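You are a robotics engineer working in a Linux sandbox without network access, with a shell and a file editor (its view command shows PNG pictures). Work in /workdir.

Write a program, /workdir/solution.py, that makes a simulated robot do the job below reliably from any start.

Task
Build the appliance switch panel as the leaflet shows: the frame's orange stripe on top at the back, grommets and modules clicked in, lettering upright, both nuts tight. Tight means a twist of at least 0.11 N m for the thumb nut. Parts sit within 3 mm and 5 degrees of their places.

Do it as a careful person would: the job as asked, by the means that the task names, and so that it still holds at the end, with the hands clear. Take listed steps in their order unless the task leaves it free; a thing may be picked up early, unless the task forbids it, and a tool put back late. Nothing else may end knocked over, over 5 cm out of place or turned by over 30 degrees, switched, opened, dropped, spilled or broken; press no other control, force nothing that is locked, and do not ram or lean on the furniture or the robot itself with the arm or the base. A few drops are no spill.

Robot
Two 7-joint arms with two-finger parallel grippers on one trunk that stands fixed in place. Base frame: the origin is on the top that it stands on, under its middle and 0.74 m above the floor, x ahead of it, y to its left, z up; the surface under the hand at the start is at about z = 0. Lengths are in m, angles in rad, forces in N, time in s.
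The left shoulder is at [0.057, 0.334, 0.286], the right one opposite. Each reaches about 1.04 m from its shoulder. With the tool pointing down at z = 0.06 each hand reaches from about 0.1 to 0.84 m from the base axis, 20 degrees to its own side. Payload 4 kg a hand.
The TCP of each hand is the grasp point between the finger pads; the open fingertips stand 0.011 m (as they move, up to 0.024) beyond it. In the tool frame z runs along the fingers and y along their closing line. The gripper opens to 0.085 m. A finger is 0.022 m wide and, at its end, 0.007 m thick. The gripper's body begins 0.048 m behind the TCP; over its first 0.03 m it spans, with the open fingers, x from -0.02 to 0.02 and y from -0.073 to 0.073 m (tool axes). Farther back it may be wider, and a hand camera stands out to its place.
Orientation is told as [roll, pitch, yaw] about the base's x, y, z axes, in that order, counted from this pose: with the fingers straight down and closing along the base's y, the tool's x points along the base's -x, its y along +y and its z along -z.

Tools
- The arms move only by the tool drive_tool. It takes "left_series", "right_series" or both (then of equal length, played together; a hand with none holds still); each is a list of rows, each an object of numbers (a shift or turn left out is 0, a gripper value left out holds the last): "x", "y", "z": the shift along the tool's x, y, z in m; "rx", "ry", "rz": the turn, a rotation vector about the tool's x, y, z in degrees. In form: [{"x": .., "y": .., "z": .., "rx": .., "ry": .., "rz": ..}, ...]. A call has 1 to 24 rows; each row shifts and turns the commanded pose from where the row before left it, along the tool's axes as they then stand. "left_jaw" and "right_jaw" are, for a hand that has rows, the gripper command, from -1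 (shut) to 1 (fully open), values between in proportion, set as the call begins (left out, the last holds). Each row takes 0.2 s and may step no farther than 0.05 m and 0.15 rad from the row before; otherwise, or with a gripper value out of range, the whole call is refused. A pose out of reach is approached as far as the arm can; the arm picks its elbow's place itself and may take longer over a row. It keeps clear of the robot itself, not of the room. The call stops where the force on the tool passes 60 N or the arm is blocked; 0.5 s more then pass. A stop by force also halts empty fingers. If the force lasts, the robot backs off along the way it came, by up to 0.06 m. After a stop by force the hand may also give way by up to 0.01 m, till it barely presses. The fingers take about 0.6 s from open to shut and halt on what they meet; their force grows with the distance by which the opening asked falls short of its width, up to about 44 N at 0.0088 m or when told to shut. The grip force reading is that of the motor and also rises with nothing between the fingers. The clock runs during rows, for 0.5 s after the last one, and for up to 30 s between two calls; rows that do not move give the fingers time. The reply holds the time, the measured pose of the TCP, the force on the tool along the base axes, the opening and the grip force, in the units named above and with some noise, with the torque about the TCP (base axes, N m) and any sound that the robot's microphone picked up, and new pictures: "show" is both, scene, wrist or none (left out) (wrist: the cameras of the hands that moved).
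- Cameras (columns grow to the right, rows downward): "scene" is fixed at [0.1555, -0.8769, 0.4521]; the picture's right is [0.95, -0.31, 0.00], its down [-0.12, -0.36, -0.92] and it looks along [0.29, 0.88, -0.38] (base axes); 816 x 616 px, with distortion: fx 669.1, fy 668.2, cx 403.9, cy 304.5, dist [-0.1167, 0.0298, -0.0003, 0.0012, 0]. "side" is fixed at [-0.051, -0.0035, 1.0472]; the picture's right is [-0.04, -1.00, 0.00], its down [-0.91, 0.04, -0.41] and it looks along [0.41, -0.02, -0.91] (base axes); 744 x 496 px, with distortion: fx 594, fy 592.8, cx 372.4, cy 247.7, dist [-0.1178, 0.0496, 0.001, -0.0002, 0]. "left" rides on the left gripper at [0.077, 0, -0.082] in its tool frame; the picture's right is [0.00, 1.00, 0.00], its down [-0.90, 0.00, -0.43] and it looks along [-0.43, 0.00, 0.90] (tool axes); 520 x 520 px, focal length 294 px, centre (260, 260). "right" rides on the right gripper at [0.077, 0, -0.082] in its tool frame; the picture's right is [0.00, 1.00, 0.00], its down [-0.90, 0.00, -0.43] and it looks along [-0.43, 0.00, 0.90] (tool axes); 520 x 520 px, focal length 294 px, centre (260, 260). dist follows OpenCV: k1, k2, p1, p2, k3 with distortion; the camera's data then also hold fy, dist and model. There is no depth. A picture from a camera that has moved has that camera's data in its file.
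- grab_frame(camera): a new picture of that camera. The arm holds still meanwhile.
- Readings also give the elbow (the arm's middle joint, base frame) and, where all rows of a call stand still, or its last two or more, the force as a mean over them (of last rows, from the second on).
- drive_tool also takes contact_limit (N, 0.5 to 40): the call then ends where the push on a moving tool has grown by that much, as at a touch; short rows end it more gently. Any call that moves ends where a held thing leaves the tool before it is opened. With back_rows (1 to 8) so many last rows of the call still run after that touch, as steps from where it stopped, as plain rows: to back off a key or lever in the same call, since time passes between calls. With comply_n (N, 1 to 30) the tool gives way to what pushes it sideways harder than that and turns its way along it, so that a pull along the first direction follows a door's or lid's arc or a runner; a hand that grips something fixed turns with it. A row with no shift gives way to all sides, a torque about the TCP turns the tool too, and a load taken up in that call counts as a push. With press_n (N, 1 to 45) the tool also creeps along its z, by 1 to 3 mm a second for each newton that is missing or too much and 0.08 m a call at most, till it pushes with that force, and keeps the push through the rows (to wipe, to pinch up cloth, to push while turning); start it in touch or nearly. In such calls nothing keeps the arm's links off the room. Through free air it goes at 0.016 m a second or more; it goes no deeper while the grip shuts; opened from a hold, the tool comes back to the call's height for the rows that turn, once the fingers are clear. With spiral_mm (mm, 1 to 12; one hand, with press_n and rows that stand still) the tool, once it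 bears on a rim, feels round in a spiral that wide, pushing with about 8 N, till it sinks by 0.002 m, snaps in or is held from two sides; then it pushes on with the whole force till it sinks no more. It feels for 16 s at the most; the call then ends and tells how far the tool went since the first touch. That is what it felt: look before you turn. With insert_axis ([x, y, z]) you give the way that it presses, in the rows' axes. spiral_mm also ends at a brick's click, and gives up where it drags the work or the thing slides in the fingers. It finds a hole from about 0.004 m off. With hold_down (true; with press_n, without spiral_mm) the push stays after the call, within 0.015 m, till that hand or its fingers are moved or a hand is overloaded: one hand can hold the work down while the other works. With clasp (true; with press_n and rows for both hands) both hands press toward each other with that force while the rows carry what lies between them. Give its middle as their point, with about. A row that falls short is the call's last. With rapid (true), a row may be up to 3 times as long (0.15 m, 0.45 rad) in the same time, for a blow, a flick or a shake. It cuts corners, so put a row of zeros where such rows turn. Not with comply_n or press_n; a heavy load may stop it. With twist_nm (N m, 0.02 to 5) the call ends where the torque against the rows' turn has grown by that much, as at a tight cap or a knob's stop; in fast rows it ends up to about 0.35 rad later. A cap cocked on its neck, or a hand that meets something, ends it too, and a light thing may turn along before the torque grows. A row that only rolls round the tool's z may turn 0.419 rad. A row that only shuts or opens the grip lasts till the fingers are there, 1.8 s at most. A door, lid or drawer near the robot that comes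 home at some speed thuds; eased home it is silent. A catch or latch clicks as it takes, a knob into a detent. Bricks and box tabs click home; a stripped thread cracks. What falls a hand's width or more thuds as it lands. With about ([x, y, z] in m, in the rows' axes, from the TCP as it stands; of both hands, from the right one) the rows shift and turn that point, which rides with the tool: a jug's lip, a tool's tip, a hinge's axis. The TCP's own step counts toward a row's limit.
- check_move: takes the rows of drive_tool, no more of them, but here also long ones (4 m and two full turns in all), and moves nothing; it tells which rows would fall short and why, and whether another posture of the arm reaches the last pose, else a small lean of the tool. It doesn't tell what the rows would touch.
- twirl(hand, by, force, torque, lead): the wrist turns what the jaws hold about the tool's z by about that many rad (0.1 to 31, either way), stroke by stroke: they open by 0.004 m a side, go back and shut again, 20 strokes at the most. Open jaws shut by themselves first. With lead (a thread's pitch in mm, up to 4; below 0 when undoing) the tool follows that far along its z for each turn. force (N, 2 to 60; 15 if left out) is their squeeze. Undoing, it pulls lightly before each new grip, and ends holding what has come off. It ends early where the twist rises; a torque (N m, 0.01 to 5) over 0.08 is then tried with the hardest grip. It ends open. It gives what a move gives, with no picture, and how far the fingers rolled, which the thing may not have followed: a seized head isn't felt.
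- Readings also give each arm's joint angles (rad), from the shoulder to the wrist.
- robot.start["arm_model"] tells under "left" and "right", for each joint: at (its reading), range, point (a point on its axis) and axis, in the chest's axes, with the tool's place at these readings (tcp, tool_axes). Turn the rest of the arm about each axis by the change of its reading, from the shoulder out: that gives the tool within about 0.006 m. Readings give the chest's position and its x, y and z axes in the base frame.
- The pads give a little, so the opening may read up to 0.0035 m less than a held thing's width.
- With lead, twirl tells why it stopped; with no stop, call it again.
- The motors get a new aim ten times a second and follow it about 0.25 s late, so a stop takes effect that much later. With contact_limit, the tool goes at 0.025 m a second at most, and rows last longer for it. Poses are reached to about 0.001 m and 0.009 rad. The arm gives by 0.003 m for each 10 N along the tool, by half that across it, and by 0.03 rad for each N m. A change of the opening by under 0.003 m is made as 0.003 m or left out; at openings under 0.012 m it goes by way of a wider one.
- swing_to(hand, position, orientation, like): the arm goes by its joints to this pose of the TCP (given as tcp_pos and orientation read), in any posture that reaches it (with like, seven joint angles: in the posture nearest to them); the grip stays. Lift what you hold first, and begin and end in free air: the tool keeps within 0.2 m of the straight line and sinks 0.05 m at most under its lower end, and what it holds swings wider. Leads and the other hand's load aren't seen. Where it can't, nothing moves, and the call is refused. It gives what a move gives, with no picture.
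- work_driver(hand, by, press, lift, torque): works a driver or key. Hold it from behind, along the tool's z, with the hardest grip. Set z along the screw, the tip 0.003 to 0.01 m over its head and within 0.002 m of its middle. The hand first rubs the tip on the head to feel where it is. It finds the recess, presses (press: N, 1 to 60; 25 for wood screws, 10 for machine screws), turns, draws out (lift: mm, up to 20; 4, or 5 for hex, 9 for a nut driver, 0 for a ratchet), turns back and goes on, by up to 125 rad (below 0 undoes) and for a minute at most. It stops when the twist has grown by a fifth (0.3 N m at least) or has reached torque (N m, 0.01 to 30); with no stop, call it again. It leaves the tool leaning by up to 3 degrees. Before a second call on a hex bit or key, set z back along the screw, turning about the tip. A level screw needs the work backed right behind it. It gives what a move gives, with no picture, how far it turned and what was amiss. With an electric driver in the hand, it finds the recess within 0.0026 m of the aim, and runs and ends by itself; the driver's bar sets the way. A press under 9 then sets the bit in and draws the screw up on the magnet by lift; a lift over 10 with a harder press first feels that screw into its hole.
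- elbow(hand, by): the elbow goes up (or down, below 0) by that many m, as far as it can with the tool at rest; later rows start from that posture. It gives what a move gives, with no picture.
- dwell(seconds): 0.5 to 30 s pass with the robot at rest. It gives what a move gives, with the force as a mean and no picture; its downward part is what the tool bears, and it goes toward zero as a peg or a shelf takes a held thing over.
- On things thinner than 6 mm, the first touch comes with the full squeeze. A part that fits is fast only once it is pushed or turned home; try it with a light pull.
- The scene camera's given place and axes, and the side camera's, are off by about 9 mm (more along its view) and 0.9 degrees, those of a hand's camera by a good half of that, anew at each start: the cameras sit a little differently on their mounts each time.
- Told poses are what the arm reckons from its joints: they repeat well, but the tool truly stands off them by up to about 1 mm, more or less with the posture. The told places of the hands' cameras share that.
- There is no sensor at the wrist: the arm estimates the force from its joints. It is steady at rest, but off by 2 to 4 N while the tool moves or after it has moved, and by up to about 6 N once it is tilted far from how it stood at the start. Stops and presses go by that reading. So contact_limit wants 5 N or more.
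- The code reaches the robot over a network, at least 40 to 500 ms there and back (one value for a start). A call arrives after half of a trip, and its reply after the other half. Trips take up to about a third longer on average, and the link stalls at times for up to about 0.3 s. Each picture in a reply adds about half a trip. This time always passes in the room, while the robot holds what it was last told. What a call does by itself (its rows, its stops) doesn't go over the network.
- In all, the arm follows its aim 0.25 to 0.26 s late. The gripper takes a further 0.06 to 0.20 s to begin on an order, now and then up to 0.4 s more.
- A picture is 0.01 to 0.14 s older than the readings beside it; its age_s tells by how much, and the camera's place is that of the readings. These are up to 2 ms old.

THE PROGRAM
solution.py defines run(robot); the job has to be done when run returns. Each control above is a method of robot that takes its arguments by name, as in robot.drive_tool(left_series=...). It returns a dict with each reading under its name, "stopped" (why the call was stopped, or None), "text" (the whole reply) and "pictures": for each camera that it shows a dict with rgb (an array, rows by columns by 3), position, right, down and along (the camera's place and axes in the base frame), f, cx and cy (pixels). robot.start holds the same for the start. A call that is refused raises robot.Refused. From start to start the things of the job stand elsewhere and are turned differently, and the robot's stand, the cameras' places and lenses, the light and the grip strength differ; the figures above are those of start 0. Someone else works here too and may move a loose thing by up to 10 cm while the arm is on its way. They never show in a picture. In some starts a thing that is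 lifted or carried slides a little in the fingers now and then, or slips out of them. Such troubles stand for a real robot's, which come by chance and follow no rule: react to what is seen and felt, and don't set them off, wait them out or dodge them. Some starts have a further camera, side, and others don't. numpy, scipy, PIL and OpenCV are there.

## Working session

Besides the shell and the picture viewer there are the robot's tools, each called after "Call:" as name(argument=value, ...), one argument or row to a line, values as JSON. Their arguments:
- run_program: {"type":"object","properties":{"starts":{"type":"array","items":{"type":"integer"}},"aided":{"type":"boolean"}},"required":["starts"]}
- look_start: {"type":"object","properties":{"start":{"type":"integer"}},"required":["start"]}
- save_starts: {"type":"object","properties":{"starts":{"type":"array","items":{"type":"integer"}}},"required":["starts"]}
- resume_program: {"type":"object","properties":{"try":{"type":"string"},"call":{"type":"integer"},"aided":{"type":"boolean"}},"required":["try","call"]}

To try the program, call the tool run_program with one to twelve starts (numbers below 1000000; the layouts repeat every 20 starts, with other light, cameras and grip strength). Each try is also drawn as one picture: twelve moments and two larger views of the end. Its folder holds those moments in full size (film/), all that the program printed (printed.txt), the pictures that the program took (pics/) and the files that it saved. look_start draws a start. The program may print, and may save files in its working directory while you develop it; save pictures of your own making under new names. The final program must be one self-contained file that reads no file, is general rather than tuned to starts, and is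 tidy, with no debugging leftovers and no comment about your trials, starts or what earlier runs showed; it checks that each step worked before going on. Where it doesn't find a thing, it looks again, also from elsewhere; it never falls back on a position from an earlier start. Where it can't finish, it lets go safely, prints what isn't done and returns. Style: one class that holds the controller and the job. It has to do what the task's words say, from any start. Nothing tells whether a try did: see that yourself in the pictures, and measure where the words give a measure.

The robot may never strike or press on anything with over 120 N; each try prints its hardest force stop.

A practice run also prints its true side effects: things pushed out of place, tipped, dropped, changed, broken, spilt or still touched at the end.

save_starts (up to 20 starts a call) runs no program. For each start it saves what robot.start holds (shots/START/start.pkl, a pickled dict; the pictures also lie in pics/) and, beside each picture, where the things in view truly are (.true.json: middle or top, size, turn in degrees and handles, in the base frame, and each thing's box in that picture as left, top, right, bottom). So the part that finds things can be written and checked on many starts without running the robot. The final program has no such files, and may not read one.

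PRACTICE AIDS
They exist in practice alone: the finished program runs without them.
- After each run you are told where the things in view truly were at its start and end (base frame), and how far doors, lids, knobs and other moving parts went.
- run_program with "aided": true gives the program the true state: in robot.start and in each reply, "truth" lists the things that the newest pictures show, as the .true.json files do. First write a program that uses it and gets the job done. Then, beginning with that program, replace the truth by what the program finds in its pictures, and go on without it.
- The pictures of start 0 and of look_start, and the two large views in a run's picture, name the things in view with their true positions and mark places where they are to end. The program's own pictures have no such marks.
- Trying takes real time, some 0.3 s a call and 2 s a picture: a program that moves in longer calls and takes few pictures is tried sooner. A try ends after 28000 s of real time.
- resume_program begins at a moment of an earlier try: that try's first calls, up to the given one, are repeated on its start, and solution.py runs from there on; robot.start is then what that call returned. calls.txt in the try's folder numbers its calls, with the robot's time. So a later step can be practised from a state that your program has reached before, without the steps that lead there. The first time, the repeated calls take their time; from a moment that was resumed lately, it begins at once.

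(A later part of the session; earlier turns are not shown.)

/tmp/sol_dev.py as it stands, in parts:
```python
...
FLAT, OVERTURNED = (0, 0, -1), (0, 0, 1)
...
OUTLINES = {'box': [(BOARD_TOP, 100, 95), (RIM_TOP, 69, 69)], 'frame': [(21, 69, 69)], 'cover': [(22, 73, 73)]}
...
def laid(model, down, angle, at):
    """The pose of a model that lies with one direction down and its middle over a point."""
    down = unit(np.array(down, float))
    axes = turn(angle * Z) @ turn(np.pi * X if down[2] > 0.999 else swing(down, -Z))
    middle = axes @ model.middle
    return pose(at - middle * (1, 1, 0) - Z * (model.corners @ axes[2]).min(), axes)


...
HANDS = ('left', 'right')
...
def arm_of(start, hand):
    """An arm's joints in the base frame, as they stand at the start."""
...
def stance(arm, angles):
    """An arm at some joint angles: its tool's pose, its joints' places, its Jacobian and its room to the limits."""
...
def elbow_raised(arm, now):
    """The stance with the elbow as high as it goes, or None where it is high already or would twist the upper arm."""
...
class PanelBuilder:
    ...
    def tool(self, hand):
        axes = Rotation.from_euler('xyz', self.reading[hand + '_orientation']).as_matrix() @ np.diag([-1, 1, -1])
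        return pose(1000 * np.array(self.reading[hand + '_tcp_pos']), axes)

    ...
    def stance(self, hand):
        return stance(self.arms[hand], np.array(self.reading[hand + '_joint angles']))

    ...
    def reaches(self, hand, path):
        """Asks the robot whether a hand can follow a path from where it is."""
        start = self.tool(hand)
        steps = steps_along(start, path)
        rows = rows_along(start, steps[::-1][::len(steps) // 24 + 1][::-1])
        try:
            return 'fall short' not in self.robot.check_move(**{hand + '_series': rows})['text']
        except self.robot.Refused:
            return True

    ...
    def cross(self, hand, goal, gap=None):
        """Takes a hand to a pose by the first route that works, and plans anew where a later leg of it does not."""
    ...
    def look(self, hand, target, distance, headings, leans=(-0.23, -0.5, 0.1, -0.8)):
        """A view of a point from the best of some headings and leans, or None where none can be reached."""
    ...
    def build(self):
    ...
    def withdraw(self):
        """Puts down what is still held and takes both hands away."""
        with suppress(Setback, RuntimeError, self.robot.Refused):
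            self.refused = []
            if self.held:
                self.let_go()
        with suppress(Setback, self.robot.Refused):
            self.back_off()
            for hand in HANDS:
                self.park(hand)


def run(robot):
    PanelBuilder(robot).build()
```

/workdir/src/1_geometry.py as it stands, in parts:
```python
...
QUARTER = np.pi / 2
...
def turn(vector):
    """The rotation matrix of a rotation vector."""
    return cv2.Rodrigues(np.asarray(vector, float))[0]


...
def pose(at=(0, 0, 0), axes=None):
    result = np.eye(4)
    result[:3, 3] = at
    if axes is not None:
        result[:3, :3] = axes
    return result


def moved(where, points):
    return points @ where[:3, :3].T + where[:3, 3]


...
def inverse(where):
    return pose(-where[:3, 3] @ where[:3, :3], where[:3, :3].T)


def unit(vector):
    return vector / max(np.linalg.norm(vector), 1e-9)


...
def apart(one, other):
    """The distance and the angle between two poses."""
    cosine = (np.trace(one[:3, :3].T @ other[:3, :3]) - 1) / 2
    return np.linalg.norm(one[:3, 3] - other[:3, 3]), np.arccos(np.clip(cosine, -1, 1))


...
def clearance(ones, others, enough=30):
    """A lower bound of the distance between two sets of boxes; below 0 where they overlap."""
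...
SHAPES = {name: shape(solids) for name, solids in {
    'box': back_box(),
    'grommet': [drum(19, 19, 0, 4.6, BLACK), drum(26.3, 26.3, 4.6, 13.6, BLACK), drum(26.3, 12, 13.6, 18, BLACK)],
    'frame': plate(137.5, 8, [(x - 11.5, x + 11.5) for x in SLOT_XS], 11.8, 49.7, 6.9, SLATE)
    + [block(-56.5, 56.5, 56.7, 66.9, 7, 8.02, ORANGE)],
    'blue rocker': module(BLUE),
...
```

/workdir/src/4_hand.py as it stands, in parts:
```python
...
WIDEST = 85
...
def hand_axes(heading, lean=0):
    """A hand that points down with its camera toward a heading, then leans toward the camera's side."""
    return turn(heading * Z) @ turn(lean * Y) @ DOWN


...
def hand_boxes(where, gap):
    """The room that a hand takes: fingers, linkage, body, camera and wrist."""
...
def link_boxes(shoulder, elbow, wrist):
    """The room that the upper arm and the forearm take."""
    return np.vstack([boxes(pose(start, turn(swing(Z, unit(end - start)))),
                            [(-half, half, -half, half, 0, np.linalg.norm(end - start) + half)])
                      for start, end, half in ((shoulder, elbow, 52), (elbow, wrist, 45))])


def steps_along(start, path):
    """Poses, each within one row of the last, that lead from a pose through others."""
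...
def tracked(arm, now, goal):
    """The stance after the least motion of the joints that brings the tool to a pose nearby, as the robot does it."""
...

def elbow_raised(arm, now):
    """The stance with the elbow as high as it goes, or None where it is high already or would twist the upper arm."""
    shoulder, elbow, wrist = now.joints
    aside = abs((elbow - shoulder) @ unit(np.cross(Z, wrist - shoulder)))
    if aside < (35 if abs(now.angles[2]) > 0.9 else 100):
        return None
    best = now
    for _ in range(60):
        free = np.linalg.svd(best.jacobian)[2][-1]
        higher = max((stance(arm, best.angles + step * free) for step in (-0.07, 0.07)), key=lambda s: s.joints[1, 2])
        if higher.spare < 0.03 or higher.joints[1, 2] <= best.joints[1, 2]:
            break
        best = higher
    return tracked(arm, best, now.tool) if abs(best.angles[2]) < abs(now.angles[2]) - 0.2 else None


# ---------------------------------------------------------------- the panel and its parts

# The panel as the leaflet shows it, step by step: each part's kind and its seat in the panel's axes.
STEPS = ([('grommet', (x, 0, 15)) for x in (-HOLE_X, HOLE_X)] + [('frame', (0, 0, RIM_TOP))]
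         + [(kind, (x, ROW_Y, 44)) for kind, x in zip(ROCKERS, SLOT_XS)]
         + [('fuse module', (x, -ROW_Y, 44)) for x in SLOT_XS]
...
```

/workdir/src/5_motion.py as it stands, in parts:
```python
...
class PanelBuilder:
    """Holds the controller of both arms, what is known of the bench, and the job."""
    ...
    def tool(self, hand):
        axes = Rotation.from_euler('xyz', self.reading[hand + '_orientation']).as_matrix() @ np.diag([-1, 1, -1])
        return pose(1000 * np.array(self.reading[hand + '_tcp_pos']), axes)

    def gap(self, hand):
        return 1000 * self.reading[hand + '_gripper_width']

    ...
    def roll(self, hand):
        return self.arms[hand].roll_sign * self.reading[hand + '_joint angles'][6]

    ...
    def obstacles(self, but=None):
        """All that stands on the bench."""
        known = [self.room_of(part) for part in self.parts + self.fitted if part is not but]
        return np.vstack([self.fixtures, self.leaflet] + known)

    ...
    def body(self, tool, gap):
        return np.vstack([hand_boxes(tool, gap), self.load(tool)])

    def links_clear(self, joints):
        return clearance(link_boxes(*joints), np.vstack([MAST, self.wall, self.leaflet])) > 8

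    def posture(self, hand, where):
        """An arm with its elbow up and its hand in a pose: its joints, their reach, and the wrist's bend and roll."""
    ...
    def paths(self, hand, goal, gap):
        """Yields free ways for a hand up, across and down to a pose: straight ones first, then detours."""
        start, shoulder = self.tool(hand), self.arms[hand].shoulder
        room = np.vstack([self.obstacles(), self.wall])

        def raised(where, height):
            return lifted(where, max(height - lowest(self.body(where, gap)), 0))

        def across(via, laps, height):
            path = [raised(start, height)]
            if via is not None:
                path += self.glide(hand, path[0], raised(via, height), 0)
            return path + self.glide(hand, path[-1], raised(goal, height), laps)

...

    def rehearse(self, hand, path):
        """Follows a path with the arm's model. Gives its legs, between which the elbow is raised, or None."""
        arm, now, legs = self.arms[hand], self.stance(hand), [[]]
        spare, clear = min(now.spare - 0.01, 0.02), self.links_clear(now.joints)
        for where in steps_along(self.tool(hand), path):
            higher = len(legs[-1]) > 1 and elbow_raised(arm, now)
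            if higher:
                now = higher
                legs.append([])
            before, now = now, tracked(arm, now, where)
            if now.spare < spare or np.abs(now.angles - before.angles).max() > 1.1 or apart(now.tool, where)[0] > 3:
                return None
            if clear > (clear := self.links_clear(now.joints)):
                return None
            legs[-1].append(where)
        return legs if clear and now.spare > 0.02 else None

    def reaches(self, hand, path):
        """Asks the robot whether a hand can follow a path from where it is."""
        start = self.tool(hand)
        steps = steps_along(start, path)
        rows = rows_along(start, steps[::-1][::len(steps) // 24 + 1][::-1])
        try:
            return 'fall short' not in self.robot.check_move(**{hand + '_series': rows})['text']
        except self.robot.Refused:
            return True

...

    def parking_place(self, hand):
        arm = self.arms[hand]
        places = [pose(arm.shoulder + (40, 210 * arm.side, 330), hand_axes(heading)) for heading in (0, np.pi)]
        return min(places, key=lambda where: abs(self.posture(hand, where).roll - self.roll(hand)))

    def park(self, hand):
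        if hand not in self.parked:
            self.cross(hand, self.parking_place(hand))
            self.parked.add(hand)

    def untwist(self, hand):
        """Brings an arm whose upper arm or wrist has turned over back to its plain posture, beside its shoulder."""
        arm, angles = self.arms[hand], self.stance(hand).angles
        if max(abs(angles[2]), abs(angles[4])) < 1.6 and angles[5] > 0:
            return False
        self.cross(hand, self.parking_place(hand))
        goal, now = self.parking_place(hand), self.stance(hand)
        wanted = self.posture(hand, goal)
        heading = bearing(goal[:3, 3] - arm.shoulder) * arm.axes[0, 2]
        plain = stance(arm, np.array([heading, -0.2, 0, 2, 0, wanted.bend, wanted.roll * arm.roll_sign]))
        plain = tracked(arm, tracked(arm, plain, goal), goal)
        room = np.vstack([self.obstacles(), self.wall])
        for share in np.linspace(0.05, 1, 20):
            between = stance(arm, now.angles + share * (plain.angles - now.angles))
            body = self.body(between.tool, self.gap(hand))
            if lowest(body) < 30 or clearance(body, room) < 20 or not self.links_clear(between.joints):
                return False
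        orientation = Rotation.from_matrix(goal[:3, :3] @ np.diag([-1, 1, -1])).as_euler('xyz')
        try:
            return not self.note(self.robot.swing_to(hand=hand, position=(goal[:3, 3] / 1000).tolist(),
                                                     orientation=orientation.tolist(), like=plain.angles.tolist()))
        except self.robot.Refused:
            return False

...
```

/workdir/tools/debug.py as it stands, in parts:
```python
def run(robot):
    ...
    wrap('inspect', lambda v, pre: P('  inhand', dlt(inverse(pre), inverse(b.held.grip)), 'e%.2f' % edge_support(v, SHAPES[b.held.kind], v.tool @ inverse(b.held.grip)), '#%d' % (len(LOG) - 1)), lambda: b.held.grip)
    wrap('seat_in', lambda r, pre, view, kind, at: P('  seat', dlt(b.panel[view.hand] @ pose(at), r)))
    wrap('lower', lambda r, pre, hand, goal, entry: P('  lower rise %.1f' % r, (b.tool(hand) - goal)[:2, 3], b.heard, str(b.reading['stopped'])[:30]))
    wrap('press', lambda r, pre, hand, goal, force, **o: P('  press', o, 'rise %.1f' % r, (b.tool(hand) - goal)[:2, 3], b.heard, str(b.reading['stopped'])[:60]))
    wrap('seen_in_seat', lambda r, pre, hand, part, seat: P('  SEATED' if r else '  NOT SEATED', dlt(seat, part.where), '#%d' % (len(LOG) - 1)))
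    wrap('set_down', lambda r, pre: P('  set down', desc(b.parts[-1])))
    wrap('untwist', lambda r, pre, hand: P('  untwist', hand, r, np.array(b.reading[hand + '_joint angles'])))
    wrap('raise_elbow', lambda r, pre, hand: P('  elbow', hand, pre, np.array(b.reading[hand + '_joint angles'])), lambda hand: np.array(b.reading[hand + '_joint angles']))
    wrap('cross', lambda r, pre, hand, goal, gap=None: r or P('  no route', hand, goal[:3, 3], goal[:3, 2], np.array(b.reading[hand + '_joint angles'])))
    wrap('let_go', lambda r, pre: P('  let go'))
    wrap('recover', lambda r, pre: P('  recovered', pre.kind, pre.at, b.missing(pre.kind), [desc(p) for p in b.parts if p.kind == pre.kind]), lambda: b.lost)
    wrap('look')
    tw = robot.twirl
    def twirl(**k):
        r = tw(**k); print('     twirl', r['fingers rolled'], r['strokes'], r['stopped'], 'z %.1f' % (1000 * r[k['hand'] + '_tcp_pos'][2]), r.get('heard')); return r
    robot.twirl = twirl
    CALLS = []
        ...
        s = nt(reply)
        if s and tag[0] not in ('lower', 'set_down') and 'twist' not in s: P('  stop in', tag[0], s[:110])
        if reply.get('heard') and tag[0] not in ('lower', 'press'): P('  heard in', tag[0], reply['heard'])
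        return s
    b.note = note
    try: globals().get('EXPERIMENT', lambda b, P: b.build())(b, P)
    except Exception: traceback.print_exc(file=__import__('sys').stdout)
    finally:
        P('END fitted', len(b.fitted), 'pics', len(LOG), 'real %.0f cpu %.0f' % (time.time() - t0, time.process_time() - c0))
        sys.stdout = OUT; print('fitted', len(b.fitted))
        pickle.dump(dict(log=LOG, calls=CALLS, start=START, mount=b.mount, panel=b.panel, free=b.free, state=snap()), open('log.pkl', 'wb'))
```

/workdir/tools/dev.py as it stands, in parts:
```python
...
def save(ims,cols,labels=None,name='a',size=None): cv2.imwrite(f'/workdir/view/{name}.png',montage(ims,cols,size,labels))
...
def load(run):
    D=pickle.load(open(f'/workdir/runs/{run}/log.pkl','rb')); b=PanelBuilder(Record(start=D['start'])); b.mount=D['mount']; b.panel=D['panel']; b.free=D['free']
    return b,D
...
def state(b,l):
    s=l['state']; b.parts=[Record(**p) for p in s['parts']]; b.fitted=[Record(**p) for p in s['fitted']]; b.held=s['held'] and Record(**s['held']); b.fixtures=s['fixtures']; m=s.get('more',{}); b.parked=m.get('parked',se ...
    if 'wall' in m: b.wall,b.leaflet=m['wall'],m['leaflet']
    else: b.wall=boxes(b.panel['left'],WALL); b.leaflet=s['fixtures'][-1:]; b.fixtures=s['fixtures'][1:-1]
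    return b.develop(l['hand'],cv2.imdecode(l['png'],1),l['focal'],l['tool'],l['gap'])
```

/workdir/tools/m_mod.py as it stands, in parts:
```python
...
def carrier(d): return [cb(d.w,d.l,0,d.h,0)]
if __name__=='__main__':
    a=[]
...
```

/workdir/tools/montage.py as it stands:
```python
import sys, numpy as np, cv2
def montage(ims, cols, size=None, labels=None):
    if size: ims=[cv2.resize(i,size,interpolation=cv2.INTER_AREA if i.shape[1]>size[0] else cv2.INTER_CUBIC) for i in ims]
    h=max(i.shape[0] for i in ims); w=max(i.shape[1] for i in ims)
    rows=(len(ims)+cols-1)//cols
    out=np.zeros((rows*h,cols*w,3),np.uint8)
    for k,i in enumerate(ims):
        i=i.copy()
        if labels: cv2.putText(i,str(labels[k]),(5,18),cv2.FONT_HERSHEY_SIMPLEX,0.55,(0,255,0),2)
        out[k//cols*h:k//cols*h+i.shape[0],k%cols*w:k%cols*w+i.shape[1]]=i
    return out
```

```bash
cd /workdir; export OMP_NUM_THREADS=1; cat > /tmp/el.py <<'E'
exec(open('/workdir/tools/dev.py').read())
seen=set()
for run in sorted(glob.glob('/workdir/runs/016*')):
    D=pickle.load(open(run+'/log.pkl','rb')); last=D['start']; arms={h:arm_of(last,h) for h in HANDS}
    for name,tag,k,r in D['calls']:
        if name=='check_move': continue
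        if name=='elbow':
            h=k['hand']; a=arms[h]; s0=stance(a,np.array(last[h+'_joint angles'])); s1=stance(a,np.array(r[h+'_joint angles'])); p=elbow_raised(a,s0)
            key=tuple(np.round(s0.angles,1))
            def aside(s):
                S,E,W=s.joints; return abs((E-S)@unit(np.cross(Z,W-S)))
            if key not in seen:
                seen.add(key)
                print(run[-2:],h[0],np.round(s0.angles,1),'aside %.0f->%.0f'%(aside(s0),aside(s1)),'dz %.0f'%(s1.joints[1,2]-s0.joints[1,2]),'q13',np.round(s1.angles[[0,2,6]],1),'pred',p and (np.round(p.angles[[0,2,6]],1),round(p.joints[1,2]-s0.joints[1,2])),'dt %.1f'%(r['time']-last['time']),r['stopped'], 'tcp %.1f'%(1000*np.linalg.norm(np.subtract(r[h+'_tcp_pos'],last[h+'_tcp_pos']))))
        last=r
print(a.limits)
E
python3 /tmp/el.py | cut -c1-200 | head -70
```

```text
t2 l [-0.3  0.5 -0.8  1.8  0.4  1.   2.7] aside 106->47 dz 15 q13 [ 0.  -0.4  2.9] pred (array([ 0.2, -0.1,  3. ]), 19) dt 1.9 None tcp 0.4
t2 l [ 1.8  0.8  0.7  1.9 -0.8  0.8 -0.6] aside 135->70 dz 25 q13 [ 1.6  0.4 -0.9] pred (array([ 1.4,  0.1, -1.3]), 33) dt 1.7 None tcp 0.3
t2 l [ 1.6  0.3  0.9  2.3 -0.4  0.7 -1.7] aside 94->72 dz 5 q13 [ 1.5  0.8 -1.8] pred (array([ 0.9,  0.1, -2.2]), 12) dt 1.3 None tcp 0.3
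t2 l [ 1.8  1.   1.   1.7 -1.   1.  -0.4] aside 185->158 dz 22 q13 [ 1.7  0.8 -0.5] pred (array([ 1.2,  0. , -1.2]), 73) dt 1.3 None tcp 0.1
t2 l [ 1.7  0.8  0.9  1.7 -0.7  1.1 -0.6] aside 154->146 dz 6 q13 [ 1.7  0.9 -0.6] pred (array([ 1.2,  0. , -1.2]), 48) dt 1.1 None tcp 0.5
t2 l [ 1.7  0.8  0.9  1.7 -0.7  1.  -0.6] aside 146->146 dz -1 q13 [ 1.7  0.9 -0.6] pred (array([ 1.2, -0. , -1.2]), 42) dt 1.3 None tcp 0.1
t2 l [ 1.8  0.8  1.1  1.8 -0.8  1.1 -0.5] aside 190->181 dz 8 q13 [ 1.8  1.1 -0.5] pred (array([ 1.2,  0.1, -1.2]), 72) dt 1.2 None tcp 0.5
t2 l [ 1.9  0.8  1.3  1.8 -0.9  1.2 -0.5] aside 209->209 dz -1 q13 [ 1.9  1.3 -0.5] pred (array([ 1.2,  0. , -1.3]), 90) dt 1.0 None tcp 0.5
t2 l [ 1.9  0.8  1.2  1.8 -0.9  1.1 -0.5] aside 198->178 dz 17 q13 [ 1.8  1.1 -0.5] pred (array([ 1.2,  0. , -1.2]), 78) dt 1.2 None tcp 0.6
t2 l [ 1.8  0.8  1.   1.8 -0.8  1.  -0.5] aside 175->134 dz 26 q13 [ 1.7  0.8 -0.6] pred (array([ 1.2,  0. , -1.2]), 58) dt 2.4 None tcp 0.3
t2 l [ 1.8  0.7  0.8  1.8 -0.6  0.9 -0.7] aside 133->114 dz 9 q13 [ 1.7  0.7 -0.8] pred (array([ 1.3,  0. , -1.3]), 32) dt 1.2 None tcp 0.7
t2 l [ 1.7  0.7  0.7  1.8 -0.6  0.8 -0.8] aside 114->114 dz -0 q13 [ 1.7  0.7 -0.8] pred (array([ 1.3,  0. , -1.3]), 22) dt 1.3 None tcp 0.1
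t2 l [ 1.8  0.7  0.7  1.8 -0.6  0.8 -0.8] aside 114->66 dz 16 q13 [ 1.7  0.4 -1. ] pred (array([ 1.4,  0. , -1.3]), 22) dt 1.6 None tcp 0.3
t2 r [ 1.3  0.7  0.7  1.3 -0.6  1.2 -1.4] aside 101->58 dz 16 q13 [ 1.1  0.4 -1.5] pred (array([ 0.9,  0. , -1.7]), 22) dt 2.1 None tcp 0.2
t2 r [ 0.6  0.1  1.   2.4 -0.1  0.7 -1.5] aside 37->37 dz 0 q13 [ 0.6  1.  -1.5] pred (array([-0.2,  0.2, -1.7]), 1) dt 1.0 None tcp 0.1
t2 r [ 0.6 -0.2  0.9  2.3  0.2  1.  -1.9] aside 54->54 dz -0 q13 [ 0.6  0.9 -1.9] pred None dt 1.0 None tcp 0.8
t2 r [ 1.  -0.3  0.8  2.3  0.2  1.1 -1.1] aside 105->77 dz 5 q13 [ 0.9  0.7 -1. ] pred (array([-0.1, -0.1, -0.7]), 12) dt 1.4 None tcp 0.3
t2 r [ 0.6  0.1  1.1  2.4 -0.2  0.7 -0.5] aside 41->41 dz 0 q13 [ 0.6  1.1 -0.5] pred (array([-0.2,  0.2, -0.7]), 2) dt 1.0 None tcp 0.0
t2 r [ 0.7  0.1  1.1  2.4 -0.2  0.7 -0.5] aside 40->40 dz 0 q13 [ 0.7  1.1 -0.5] pred (array([-0.2,  0.2, -0.7]), 2) dt 1.1 None tcp 0.1
t2 r [ 0.7  0.1  1.1  2.4 -0.1  0.7 -0.4] aside 36->36 dz 0 q13 [ 0.7  1.1 -0.4] pred (array([-0.1,  0.3, -0.6]), 1) dt 1.1 None tcp 0.1
t2 r [ 0.3  0.8 -1.   1.5  0.4  0.9  0.8] aside 160->33 dz 55 q13 [ 0.8 -0.2  1.4] pred (array([0.9, 0. , 1.5]), 59) dt 2.6 None tcp 2.9
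t2 r [ 0.5  0.8 -0.5  1.6 -0.8  0.2  1.5] aside 98->49 dz 15 q13 [ 0.7 -0.3  1.8] pred None dt 1.9 None tcp 0.4
t2 l [ 1.9  0.6  0.8  2.2 -0.1  1.3 -2.6] aside 127->21 dz 25 q13 [ 1.5  0.2 -2.9] pred (array([ 1.4,  0.1, -3. ]), 26) dt 2.6 None tcp 0.1
t2 r [ 0.6  0.1  1.1  2.4 -0.1  0.7  0.3] aside 35->36 dz -0 q13 [0.6 1.1 0.3] pred (array([-0.1,  0.2,  0.1]), 1) dt 1.0 None tcp 0.3
t2 r [ 0.6  0.1  1.1  2.4 -0.2  0.7  0.3] aside 38->38 dz 0 q13 [0.6 1.1 0.3] pred (array([-0.1,  0.2,  0.1]), 2) dt 1.0 None tcp 0.0
t2 r [ 0.8  0.1  0.9  2.4 -0.1  0.6  0.1] aside 36->36 dz 0 q13 [0.8 0.9 0.1] pred None dt 1.0 None tcp 0.1
t2 r [ 0.6  0.1  1.   2.4 -0.1  0.7  0.2] aside 34->34 dz 0 q13 [0.6 1.  0.2] pred None dt 1.0 None tcp 0.1
t2 r [ 2.1  0.5  0.8  2.  -0.2  0.9  0.4] aside 109->48 dz 15 q13 [1.8 0.4 0.1] pred (array([ 1.5, -0. , -0.1]), 19) dt 1.8 None tcp 0.5
t2 l [ 0.5  0.5  0.9  1.8 -0.2  1.4 -1.5] aside 109->49 dz 16 q13 [ 0.2  0.5 -1.7] pred (array([-0.1,  0.1, -1.8]), 19) dt 1.8 None tcp 0.5
t2 l [ 0.4  0.5  0.8  2.  -0.2  1.3 -2.7] aside 110->49 dz 15 q13 [ 0.1  0.4 -2.9] pred (array([-0.1,  0.1, -3. ]), 19) dt 1.7 None tcp 0.2
t2 l [-0.9  0.5 -0.8  1.9 -0.   1.1  0.7] aside 103->45 dz 14 q13 [-0.6 -0.4  0.9] pred (array([-0.3,  0. ,  1. ]), 18) dt 1.8 None tcp 0.3
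t2 l [-0.8 -0.1 -0.9  2.3 -0.3  1.1  2.6] aside 42->39 dz 0 q13 [-0.8 -0.9  2.6] pred (array([ 0. , -0.2,  2.4]), 2) dt 1.0 None tcp 0.8
t2 l [-0.6 -0.2 -1.2  2.2 -0.4  1.2  2.7] aside 99->73 dz 5 q13 [-0.4 -1.1  2.6] pred (array([ 0.7, -0.2,  2.4]), 11) dt 2.2 None tcp 0.8
t2 r [ 2.1  0.6  0.8  1.7 -0.5  1.1 -1. ] aside 109->67 dz 13 q13 [ 2.   0.5 -1.1] pred (array([ 1.6, -0. , -1.4]), 21) dt 1.5 None tcp 0.3
t2 r [ 2.   0.7  0.7  1.8 -0.6  0.9 -0.4] aside 112->64 dz 15 q13 [ 1.8  0.4 -0.6] pred (array([ 1.5,  0. , -0.9]), 22) dt 1.5 None tcp 0.4
t2 l [-0.4 -0.2 -1.   2.2 -0.4  1.   2.8] aside 76->33 dz 5 q13 [ 0.1 -0.6  2.6] pred (array([ 0.6, -0.1,  2.5]), 6) dt 1.9 None tcp 0.6
t2 l [ 0.4  0.5  0.8  1.7 -0.3  1.4 -2.1] aside 101->41 dz 15 q13 [ 0.1  0.4 -2.3] pred (array([-0.1,  0.1, -2.4]), 17) dt 1.9 None tcp 0.5
t2 l [-0.9  0.4 -0.8  2.  -0.1  1.   1.3] aside 101->35 dz 14 q13 [-0.6 -0.3  1.5] pred (array([-0.2,  0.1,  1.7]), 17) dt 1.9 None tcp 0.5
t2 l [-0.1  0.4 -0.8  2.  -0.1  1.1  2.4] aside 107->46 dz 15 q13 [ 0.2 -0.4  2.6] pred (array([0.5, 0.1, 2.8]), 19) dt 2.3 None tcp 0.1
t2 l [ 0.4  0.5  0.8  1.7 -0.2  1.4 -1.7] aside 102->34 dz 15 q13 [ 0.1  0.3 -2. ] pred (array([-0.1,  0.1, -2. ]), 17) dt 2.0 None tcp 0.2
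t2 l [-1.   0.4 -0.8  2.  -0.2  1.   1.6] aside 105->40 dz 15 q13 [-0.6 -0.4  1.8] pred (array([-0.3,  0.1,  2. ]), 18) dt 1.9 None tcp 0.5
t4 l [-0.9  0.5 -1.5  1.6  0.5  1.5  2.5] aside 176->64 dz 46 q13 [-0.6 -0.8  2.9] pred (array([-0.4, -0.6,  3. ]), 50) dt 2.2 None tcp 0.2
t4 r [ 1.3  0.6  0.7  1.6 -0.5  1.1 -0.5] aside 103->48 dz 15 q13 [ 1.1  0.4 -0.7] pred (array([ 0.9,  0. , -0.9]), 19) dt 1.8 None tcp 0.4
t4 l [-0.1  0.5 -0.8  1.5  0.3  1.4  2.4] aside 102->39 dz 17 q13 [ 0.2 -0.3  2.6] pred (array([0.4, 0. , 2.7]), 20) dt 1.9 None tcp 0.8
t4 l [ 0.9  0.2 -1.   2.4  0.2  0.7  2.4] aside 55->55 dz 0 q13 [ 0.9 -1.   2.4] pred (array([2. , 0.2, 2.7]), 4) dt 1.1 None tcp 0.0
t4 l [ 0.3  0.4 -0.4  1.7 -0.   1.2  2.3] aside 45->45 dz 0 q13 [ 0.3 -0.4  2.3] pred None dt 1.1 None tcp 0.4
t4 l [ 0.8  0.1 -0.9  2.3  0.1  0.8  2.2] aside 41->41 dz 0 q13 [ 0.8 -0.9  2.2] pred (array([1.9, 0.3, 2.4]), 2) dt 1.1 None tcp 0.4
t4 l [ 0.9  0.2 -0.9  2.4  0.2  0.7  2. ] aside 50->50 dz 0 q13 [ 0.9 -0.9  2. ] pred (array([1.9, 0.2, 2.3]), 4) dt 1.1 None tcp 0.2
t4 l [ 0.9  0.2 -0.9  2.4  0.2  0.7  1. ] aside 50->49 dz 0 q13 [ 0.9 -0.9  1. ] pred (array([1.9, 0.2, 1.2]), 3) dt 1.1 None tcp 0.6
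t4 l [ 2.   0.5  0.9  2.2  0.2  0.5 -1.5] aside 121->68 dz 15 q13 [ 1.8  0.6 -1.8] pred (array([ 1.4,  0.1, -2.1]), 22) dt 1.9 None tcp 0.3
t4 l [ 0.6  0.1  1.1  2.4 -0.2  0.7 -1.8] aside 47->48 dz -0 q13 [ 0.6  1.1 -1.8] pred (array([-0.2,  0.2, -2. ]), 2) dt 1.1 None tcp 0.9
t4 l [ 0.7  0.1  1.   2.4 -0.1  0.7 -1.9] aside 37->37 dz 0 q13 [ 0.7  1.  -1.9] pred (array([ 0. ,  0.2, -2. ]), 1) dt 1.1 None tcp 0.2
t4 l [ 0.8  0.2  1.   2.3 -0.2  0.8 -1.9] aside 53->52 dz 0 q13 [ 0.8  1.  -1.9] pred (array([ 0.1,  0.2, -2.1]), 3) dt 1.1 None tcp 0.1
t4 l [ 0.9  0.2  0.9  2.3 -0.2  0.8 -1.9] aside 50->50 dz 0 q13 [ 0.9  0.9 -1.9] pred None dt 1.2 None tcp 0.4
t4 l [ 0.9  0.2  0.9  2.3 -0.2  0.7 -1.9] aside 50->50 dz 0 q13 [ 0.9  0.9 -1.9] pred (array([ 0.2,  0.1, -2.1]), 3) dt 1.3 None tcp 0.1
t4 l [ 1.   0.4  0.7  1.8 -0.2  1.1 -1.7] aside 84->63 dz 5 q13 [ 0.9  0.5 -1.8] pred None dt 1.5 None tcp 0.1
t4 r [ 1.1  0.8  0.8  1.2 -0.3  1.5 -1.7] aside 103->13 dz 24 q13 [ 0.8  0.1 -2. ] pred (array([ 0.7,  0. , -2.1]), 25) dt 2.3 None tcp 0.3
t4 r [ 0.5  0.6 -0.7  2.   0.5  0.8  0.8] aside 107->46 dz 16 q13 [ 0.8 -0.3  1.1] pred (array([1. , 0. , 1.3]), 20) dt 1.8 None tcp 0.2
t4 r [ 1.9  0.6  0.7  1.9 -0.5  0.8 -2.1] aside 103->41 dz 15 q13 [ 1.6  0.3 -2.3] pred (array([ 1.4,  0.1, -2.5]), 17) dt 1.7 None tcp 0.2
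t4 r [ 0.3  0.4 -0.9  1.8  0.1  1.1  1.8] aside 108->40 dz 16 q13 [ 0.6 -0.4  2.1] pred (array([0.9, 0. , 2.2]), 19) dt 2.0 None tcp 0.3
t4 r [ 0.3  1.2 -1.5  1.5  1.2  1.6 -0.2] aside 237->237 dz -0 q13 [ 0.3 -1.5 -0.2] pred (array([1. , 0. , 0.7]), 182) dt 1.9 None tcp 0.0
t4 r [ 0.3  1.2 -1.5  1.5  1.1  1.6 -0.3] aside 244->46 dz 183 q13 [ 0.8 -0.3  0.5] pred (array([1. , 0. , 0.7]), 188) dt 3.5 None tcp 1.4
t4 r [ 0.3  0.8 -1.   1.8  0.5  1.1  0.1] aside 178->58 dz 59 q13 [ 0.7 -0.4  0.6] pred (array([1. , 0.1, 0.8]), 64) dt 2.5 None tcp 0.5
t4 r [ 0.4  0.7 -0.6  1.8  0.   0.8  1.3] aside 110->43 dz 20 q13 [ 0.6 -0.2  1.6] pred (array([0.9, 0.1, 1.8]), 23) dt 1.8 None tcp 0.2
t5 r [-0.8  0.6 -1.5  1.5  0.6  1.6  2.5] aside 180->43 dz 56 q13 [-0.3 -0.5  2.9] pred (array([-0.1, -0.2,  3. ]), 58) dt 2.9 None tcp 0.2
t5 r [ 0.9  0.2 -1.   2.4  0.2  0.7  1.5] aside 56->56 dz 0 q13 [ 0.9 -1.   1.5] pred (array([1.9, 0.2, 1.8]), 4) dt 1.0 None tcp 0.5
t5 r [ 0.8  0.2 -0.9  2.3  0.2  0.7  1.5] aside 59->58 dz 0 q13 [ 0.8 -0.9  1.4] pred (array([1.8, 0.2, 1.8]), 5) dt 0.9 None tcp 0.5
t5 r [ 0.8  0.2 -0.9  2.3  0.2  0.7  1.4] aside 58->58 dz 0 q13 [ 0.8 -0.9  1.4] pred (array([1.8, 0.2, 1.7]), 5) dt 1.1 None tcp 0.0
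t5 r [ 0.9  0.2 -1.   2.4  0.2  0.7  1.4] aside 56->56 dz -0 q13 [ 0.9 -1.   1.4] pred (array([2. , 0.2, 1.7]), 4) dt 0.9 None tcp 0.2
t5 r [ 0.8  0.1 -0.9  2.3  0.1  0.8  1.4] aside 38->38 dz 0 q13 [ 0.8 -0.9  1.4] pred (array([2.1, 0.5, 1.6]), 2) dt 1.0 None tcp 0.3
```

```bash
cd /workdir; export OMP_NUM_THREADS=1; python3 - <<'E'
import re
p='/workdir/src/4_hand.py'; s=open(p).read()
a=s.index('def elbow_raised'); b=s.index('# ---------------------------------------------------------------- the panel and its parts')
s=s[:a]+'''def elbow_raised(arm, now):
    """The stance to which the robot would raise an elbow, or None where there is little to gain."""
    shoulder, elbow, wrist = now.joints
    if abs((elbow - shoulder) @ unit(np.cross(Z, wrist - shoulder))) < (75 if abs(now.angles[2]) > 0.9 else 120):
        return None
    way = [now]
    for _ in range(60):
        free = np.linalg.svd(way[-1].jacobian)[2][-1]
        higher = max((stance(arm, way[-1].angles + step * free) for step in (-0.07, 0.07)), key=elbow_height)
        if higher.spare < 0.1 or elbow_height(higher) <= elbow_height(way[-1]):
            break
        way.append(higher)
    best = next(one for one in way if elbow_height(one) > elbow_height(way[-1]) - 4)
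    return tracked(arm, best, now.tool) if abs(best.angles[2]) < abs(now.angles[2]) - 0.2 else None


def elbow_height(now):
    return now.joints[1, 2]


'''+s[b:]
open(p,'w').write(s)

p='/workdir/src/5_motion.py'; s=open(p).read()
s=s.replace('''    def links_clear(self, joints):
''','''    def other_arm(self, hand):
        """The room that the arm takes which is not this hand's."""
        other = HANDS[hand == 'left']
        return np.vstack([link_boxes(*self.stance(other).joints), hand_boxes(self.tool(other), self.gap(other))])

    def links_clear(self, joints):
''')
s=s.replace('''        room = np.vstack([self.obstacles(), self.wall])

        def raised''','''        room = np.vstack([self.obstacles(), self.wall])

        def raised''')
a=s.index('    def rehearse'); b=s.index('    def reaches')
s=s[:a]+'''    def rehearse(self, hand, path):
        """Follows a path with the arm's model. Gives its legs, between which the elbow is raised, or None."""
        arm, now, legs, other = self.arms[hand], self.stance(hand), [[]], self.other_arm(hand)

        def is_clear(now):
            moving = np.vstack([link_boxes(*now.joints), self.body(now.tool, WIDEST)])
            return self.links_clear(now.joints) and clearance(moving, other) > 15

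        spare, clear = min(now.spare - 0.01, 0.02), is_clear(now)
        for where in steps_along(self.tool(hand), path):
            higher = len(legs[-1]) > 1 and elbow_raised(arm, now)
            if higher:
                now = higher
                legs.append([])
            before, now = now, tracked(arm, now, where)
            if now.spare < spare or np.abs(now.angles - before.angles).max() > 1.1 or apart(now.tool, where)[0] > 3:
                return None
            if clear > (clear := is_clear(now)):
                return None
            legs[-1].append(where)
        return legs if clear and now.spare > 0.02 else None

'''+s[b:]
a=s.index('    def parking_place'); b=s.index('    def untwist')
s=s[:a]+'''    def parking_places(self, hand):
        """Poses of a hand beside its shoulder, those that need the least roll of the wrist first."""
        arm = self.arms[hand]
        places = [pose(arm.shoulder * (1, 1, 0) + (ahead, aside * arm.side, 330), hand_axes(heading))
                  for ahead, aside in ((40, 260), (170, 250)) for heading in (0, np.pi)]
        return sorted(places, key=lambda where: abs(self.posture(hand, where).roll - self.roll(hand)) + where[0, 3] / 30)

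    def park(self, hand):
        if hand not in self.parked and any(self.cross(hand, where) for where in self.parking_places(hand)):
            self.parked.add(hand)

'''+s[b:]
s=s.replace('''        self.cross(hand, self.parking_place(hand))
        goal, now = self.parking_place(hand), self.stance(hand)
''','''        self.park(hand)
        self.parked.discard(hand)
        goal, now = self.parking_places(hand)[0], self.stance(hand)
''')
s=s.replace('''        room = np.vstack([self.obstacles(), self.wall])
        for share''','''        room = np.vstack([self.obstacles(), self.wall, self.other_arm(hand)])
        for share''')
open(p,'w').write(s)
E
cat > tools/sim.py <<'E'
exec(open('/workdir/tools/dev.py').read())
def real_elbow(arm,now):
    way=[now]
    for _ in range(80):
        free=np.linalg.svd(way[-1].jacobian)[2][-1]
        h=max((stance(arm,way[-1].angles+s*free) for s in(-.05,.05)),key=elbow_height)
        if h.spare<0.1 or elbow_height(h)<=elbow_height(way[-1]): break
        way.append(h)
    best=next(o for o in way if elbow_height(o)>elbow_height(way[-1])-4.5)
    return tracked(arm,best,now.tool)
class Fake:
    Refused=type('Refused',(Exception,),{})
    def __init__(s,start):
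        s.arms={h:arm_of(start,h) for h in HANDS}; s.now={h:stance(s.arms[h],np.array(start[h+'_joint angles'])) for h in HANDS}
        s.gap={h:85. for h in HANDS}; s.t=0; s.width=0; s.start=start; s.n=dict(calls=0,rows=0,elbow=0,swing=0,short=0); s.trace=[]
    def reply(s,stopped=None):
        r=dict(time=s.t,stopped=stopped,text='')
        for h in HANDS:
            T=s.now[h].tool; r[h+'_tcp_pos']=T[:3,3]/1000; r[h+'_orientation']=Rotation.from_matrix(T[:3,:3]@np.diag([-1,1,-1])).as_euler('xyz')
            r[h+'_gripper_width']=s.gap[h]/1000; r[h+'_joint angles']=s.now[h].angles.copy()
        return r
    def go(s,h,rows):
        now=s.now[h]; T=now.tool; a=s.arms[h]; short=False; tr=[]
        for r in rows:
            E=T@pose(1000*np.array([r.get(k,0) for k in 'xyz']),turn(np.radians([r.get(k,0) for k in('rx','ry','rz')])))
            for W in steps_along(T,[E]): now=tracked(a,now,W)
            T=E
            if now.spare<0 or apart(now.tool,T)[0]>3: short=True; now=stance(a,np.clip(now.angles,*a.limits))
            tr.append(now)
        return now,short,tr
    def drive_tool(s,**k):
        h='left' if 'left_series' in k else 'right'; rows=k[h+'_series']
        assert 1<=len(rows)<=24
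        for r in rows: assert np.linalg.norm([r.get(a,0) for a in 'xyz'])<=0.05 and np.radians(np.linalg.norm([r.get(a,0) for a in('rx','ry','rz')]))<=0.15
        s.now[h],short,tr=s.go(h,rows); s.n['short']+=short; s.trace+=[(h,x) for x in tr]
        if short: print('   SHORT',h,s.now[h].angles,s.now[h].tool[:3,3])
        if h+'_jaw' in k: s.gap[h]=(k[h+'_jaw']+1)*42.5 or s.width
        s.t+=0.2*len(rows)+0.8; s.n['calls']+=1; s.n['rows']+=len(rows); return s.reply()
    def check_move(s,**k):
        h='left' if 'left_series' in k else 'right'
        return dict(text='fall short' if s.go(h,k[h+'_series'])[1] else '')
    def elbow(s,hand,by): s.now[hand]=real_elbow(s.arms[hand],s.now[hand]); s.t+=2; s.n['elbow']+=1; return s.reply()
    def swing_to(s,hand,position,orientation,like): s.now[hand]=stance(s.arms[hand],np.array(like)); s.t+=5; s.n['swing']+=1; return s.reply()
class Sim(PanelBuilder):
    slide=0; verbose=0
    def P(s,*a): print('%5.0f'%s.robot.t,*a)
    def photo(s,hand): s.robot.t+=1.5; return Record(hand=hand,tool=s.tool(hand),rgb=None,focal=0)
    def develop(s,*a): return None
    def find_box(s):
        for hand,x,y in (('right',340,0),('right',300,-150),('left',300,150),('right',450,-100)):
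            if s.look(hand,np.array([x,y,0.]),440,(QUARTER,-QUARTER,np.pi)): return s.true_panel
    def fit_mount(s,hand,views,panel):
        s.panel[hand]=panel
        if len(views)<5: s.P('calibration views',hand,len(views))
        return len(views)>2
    def leaflet_middle(s,views): return s.true_middle
    def observe(s,view,but=None): pass
    def search(s,found,first=()):
        if s.true_parts:
            n=[0]
            def cnt(): n[0]+=1; return n[0]>9
            PanelBuilder.search(s,cnt); s.parts,s.true_parts=s.true_parts,None; s.P('surveyed')
        return found()
    def review(s,view,part,closely=False): return True
    def pick(s,plan,at):
        s.robot.width=plan.width
        if s.verbose: s.P('PLAN',plan.part.kind,plan.part.where[:3,3].round(),'%.1f'%plan.part.where[2,2],plan.hand,plan.direct,'%.1f'%plan.cost)
        s.picks+=1; return PanelBuilder.pick(s,plan,at)
    def inspect(s):
        part=s.held
        if s.slide and s.rng.random()<s.slide:
            part.grip=part.grip@pose((0,0,15))@pose(s.rng.normal(0,1.5,3)*(1,0,1),turn(Y*s.rng.normal(0,0.05 if part.kind in OUTLINES else 0.25)))@pose((0,0,-15))
        return s.photo(part.hand)
    def seat_in(s,view,kind,at): return s.panel[view.hand]@pose(at)
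    def press(s,hand,goal,force,**o): s.heard='snap'; return 0
    def tighten(s,seat): pass
    def seen_in_seat(s,hand,part,seat): part.where,part.level=seat,seat[2,3]; return True
    def cross(s,hand,goal,gap=None):
        r=PanelBuilder.cross(s,hand,goal,gap)
        if not r: s.P('no route',hand,goal[:3,3].round(),goal[:3,2],s.stance(hand).angles.round(1),s.tool(hand)[:3,3].round())
        return r
    def let_go(s):
        part=s.held; PanelBuilder.let_go(s); s.P('let go')
        part.where=laid(SHAPES[part.kind],FLAT,0,s.lost.at*(1,1,0)); part.level=0; s.parts.append(part); s.lost=None
def make(run,slide=0,verbose=0):
    o,D=load(run); l=next(l for l in D['log'] if l['tag']=='pick'); st=l['state']
    b=Sim(Fake(D['start'])); b.mount=D['mount']; b.free=D['free']; b.true_panel=D['panel']['left']; b.true_parts=[Record(**p) for p in st['parts']]
    lf=st.get('more',{}).get('leaflet',st['fixtures'][-1:]); b.true_middle=moved(inverse(b.true_panel),lf[0,0])[0]
    b.slide,b.verbose,b.picks,b.rng=slide,verbose,0,np.random.default_rng(1); b.reading=b.robot.reply(); return b
if __name__=='__main__':
    for run in sys.argv[3:]:
        b=make(run,float(sys.argv[1]),int(sys.argv[2])); t0=time.process_time(); print('==',run,len(b.true_parts),'parts'); b.build()
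        print('   fitted',len(b.fitted),'t %.0f'%b.robot.t,'picks',b.picks,b.robot.n,'cpu %.0f'%(time.process_time()-t0),flush=True)
E
timeout 550 python3 tools/sim.py 0 0 016_start6 016_start9 016_start2 2>&1 | cut -c1-190 | head -70
```

```text
== 016_start6 18 parts
  143 surveyed
The panel is built.
   fitted 18 t 730 picks 24 {'calls': 302, 'rows': 1642, 'elbow': 29, 'swing': 0, 'short': 0} cpu 9
== 016_start9 18 parts
  153 no route left [119. 202. 143.] [-0.02  0.48 -0.88] [-0.7 -0.2  0.6  1.9  0.1  1.4  1.3] [100. 590. 330.]
  163 surveyed
  297 no route left [  45. -190.  124.] [ 0.  0. -1.] [ 1.   1.2 -0.1  1.3 -0.8  1.5  2.5] [  59. -190.   87.]
Trying again, since the left hand found no way to the blue rocker.
  298 no route left [  45. -190.  124.] [ 0.  0. -1.] [ 1.   1.1 -0.1  1.3 -0.8  1.5  2.4] [  59. -190.  130.]
Trying again, since the left hand found no way to the blue rocker.
  298 no route left [  40. -190.  111.] [ 0.34  0.   -0.94] [ 1.   1.1 -0.1  1.3 -0.8  1.5  2.4] [  59. -190.  130.]
Trying again, since the left hand found no way to the blue rocker.
  349 no route right [ 11. 197. 124.] [ 0.  0. -1.] [-0.7 -0.2  0.6  1.9  0.1  1.4  1.3] [ 100. -590.  330.]
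Trying again, since the right hand found no way to the yellow rocker.
  349 no route right [ 11. 197. 124.] [ 0.  0. -1.] [-0.7 -0.2  0.6  1.9  0.1  1.4  1.3] [ 100. -590.  330.]
Trying again, since the right hand found no way to the yellow rocker.
  349 no route right [ 11. 197. 114.] [-0.  0. -1.] [-0.7 -0.2  0.6  1.9  0.1  1.4  1.3] [ 100. -590.  330.]
Trying again, since the right hand found no way to the yellow rocker.
  638 no route left [  45. -190.  124.] [ 0.  0. -1.] [ 1.1  1.2  0.   1.3 -1.   1.6  2.5] [  59. -190.   87.]
Trying again, since the left hand found no way to the fuse module.
  639 no route left [  45. -190.  124.] [ 0.  0. -1.] [ 1.1  1.1  0.   1.3 -1.   1.6  2.5] [  59. -190.  130.]
Trying again, since the left hand found no way to the fuse module.
Stopped, since no hand can take the fuse module. Not fitted: fuse module, brown carrier, red carrier, brown carrier, red carrier, cover, nut, nut
   fitted 10 t 693 picks 27 {'calls': 268, 'rows': 1509, 'elbow': 45, 'swing': 0, 'short': 0} cpu 13
== 016_start2 18 parts
  146 surveyed
  352 no route right [ 80. 195. 124.] [ 0.  0. -1.] [ 0.8  1.2 -0.6  1.2 -0.4  1.3  2.2] [ 94. 195.  90.]
Trying again, since the right hand found no way to the green rocker.
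  353 no route right [ 80. 195. 124.] [ 0.  0. -1.] [ 0.8  1.1 -0.6  1.2 -0.4  1.3  2.1] [ 94. 195. 130.]
Trying again, since the right hand found no way to the green rocker.
  353 no route right [ 75. 195. 111.] [ 0.34  0.   -0.94] [ 0.8  1.1 -0.6  1.2 -0.4  1.3  2.1] [ 94. 195. 130.]
Trying again, since the right hand found no way to the green rocker.
  414 no route right [ 80. 195. 124.] [ 0.  0. -1.] [ 0.9  1.  -0.5  1.3 -0.3  1.2 -1. ] [ 93. 195.  93.]
Trying again, since the right hand found no way to the black rocker.
  415 no route right [ 80. 195. 124.] [ 0.  0. -1.] [ 0.9  1.  -0.5  1.3 -0.4  1.2 -1. ] [ 93. 195. 130.]
Trying again, since the right hand found no way to the black rocker.
  486 no route right [ 80. 195. 124.] [ 0.  0. -1.] [ 0.9  1.1 -0.4  1.2 -0.6  1.3  2.3] [ 94. 195.  90.]
Trying again, since the right hand found no way to the fuse module.
  487 no route right [ 80. 195. 124.] [ 0.  0. -1.] [ 0.9  1.1 -0.4  1.2 -0.6  1.4  2.2] [ 94. 195. 130.]
Trying again, since the right hand found no way to the fuse module.
The panel is built.
   fitted 18 t 957 picks 40 {'calls': 400, 'rows': 2118, 'elbow': 42, 'swing': 0, 'short': 0} cpu 16
```

```bash
cd /workdir; export OMP_NUM_THREADS=1; cat > /tmp/a.py <<'E'
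exec(open('/workdir/tools/dev.py').read())
for n in range(20):
    f=f'/workdir/shots/{n}/start.pkl'
    if not os.path.exists(f): continue
    s=pickle.load(open(f,'rb')); P=s['pictures']
    print(n,np.array(P['scene']['position']),'side' in P and np.array(P['side']['position']),np.array(s['left_joint angles']).round(1),np.array(s['right_joint angles']).round(1))
print(arm_of(s,'left').limits)
ims=[]
for n in (9,2,5,8):
    s=pickle.load(open(f'/workdir/shots/{n}/start.pkl','rb')); ims.append(np.ascontiguousarray(s['pictures']['scene']['rgb'][...,::-1]))
save(ims,2,size=(600,450))
E
python3 /tmp/a.py
```

```text
0 [ 0.16 -0.88  0.45] [-0.05 -0.    1.05] [-0.7  0.4 -1.4  1.5  0.4  1.5  2.4] [ 0.   0.4 -0.7  1.4  0.2  1.4  2.4]
1 [0.01 0.96 0.57] [0.04 0.14 1.14] [ 2.  -0.5  1.2  1.7  0.5  1.6  2.3] [ 0.5  0.4 -0.2  1.4  0.1  1.3  2.5]
2 [0.02 0.96 0.43] [0.34 0.07 1.11] [-0.5  0.3 -0.8  1.5  0.2  1.5  2.9] [ 0.4  0.4 -0.4  1.2  0.1  1.6  2.4]
3 [ 0.19 -0.82  0.5 ] [0.11 0.   1.1 ] [-0.1  0.2 -0.6  1.5  0.1  1.5  2.6] [-0.1  0.3 -0.7  1.5  0.2  1.4  2.6]
4 [0.05 0.96 0.43] [-0.03  0.07  1.06] [-0.9  0.5 -1.5  1.6  0.5  1.5  2.5] [ 0.4  0.4 -0.3  1.1  0.1  1.6  2.5]
5 [ 0.28 -0.8   0.55] [ 0.   -0.07  1.09] [ 0.4  0.2 -0.3  1.4  0.1  1.5  2.4] [-0.8  0.6 -1.5  1.5  0.6  1.6  2.5]
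6 [ 0.06 -0.89  0.45] [-0.04 -0.14  1.07] [ 2.2 -0.6  1.3  1.7  0.5  1.6  2.2] [ 0.1  0.4 -0.6  1.4  0.2  1.4  2.4]
7 [ 0.21 -0.91  0.35] [ 0.02 -0.08  1.06] [-0.6  0.4 -1.2  1.7  0.4  1.3  2.4] [-0.1  0.3 -0.8  1.6  0.2  1.3  2.5]
8 [0.16 1.02 0.53] [-0.06  0.17  1.09] [ 0.   0.4  0.7  1.5 -0.3  1.3 -2.4] [ 0.8  0.3  0.   1.2 -0.   1.5  2.3]
9 [ 0.65 -0.78  0.48] [ 0.07 -0.14  1.05] [-0.8  0.6 -1.5  1.6  0.6  1.5  2.4] [ 0.4  0.4 -0.3  1.2  0.1  1.6  2.5]
10 [0.11 0.85 0.56] [-0.03  0.06  1.12] [ 0.2  0.2 -0.4  1.4  0.1  1.5  2.6] [-0.8  0.7 -1.5  1.6  0.7  1.5  2.4]
11 [0.1  1.06 0.38] [0.52 0.18 1.09] [ 0.4  0.4  1.1  1.4 -0.4  1.5 -2.5] [ 0.8  0.4  0.   1.4 -0.   1.4  2.3]
12 [0.58 0.94 0.58] [0.03 0.01 1.13] [-0.8  0.4 -1.3  1.4  0.4  1.6  2.7] [ 0.6  0.3 -0.1  1.4  0.   1.4  2.4]
13 [-0.87  1.17  0.65] [-0.03  0.1   1.03] [ 0.2  0.3  0.7  1.7 -0.2  1.3 -2.6] [ 0.8  0.4 -0.   1.5  0.   1.3  2.3]
14 [0.01 0.88 0.41] [0.07 0.06 1.1 ] [-0.3  0.3 -0.6  1.6  0.2  1.2  2.8] [-0.1  0.3 -0.7  1.5  0.2  1.4  2.5]
15 [-0.36 -0.5   0.48] [-0.09  0.1   1.05] [ 1.8 -0.6  1.3  1.7  0.6  1.6  2.6] [ 0.9  0.4  0.1  1.3 -0.   1.4  2.3]
16 [0.11 1.03 0.35] [0.06 0.13 1.08] [ 2.1 -0.8  1.3  1.7  0.7  1.7  2.3] [ 0.2  0.4 -0.5  1.5  0.2  1.3  2.4]
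17 [0.06 0.87 0.37] [ 0.02 -0.13  1.02] [ 0.4  0.6  1.   1.4 -0.5  1.5 -2.5] [ 0.4  0.4 -0.3  1.3  0.1  1.4  2.5]
18 [ 0.03 -0.77  0.49] [ 0.15 -0.06  1.06] [-0.7  0.4 -1.1  1.4  0.3  1.5  2.7] [-0.3  0.6 -1.   1.4  0.5  1.4  2.4]
19 [ 0.29 -0.84  0.42] [-0.58 -1.14  1.02] [-0.7  0.5 -1.5  1.5  0.5  1.6  2.3] [ 0.   0.3 -0.6  1.5  0.1  1.4  2.6]
[[-3.05 -2.2  -3.05  0.03 -3.05 -2.04 -3.05]
 [ 3.05  2.2   3.05  2.53  3.05  2.04  3.05]]
```

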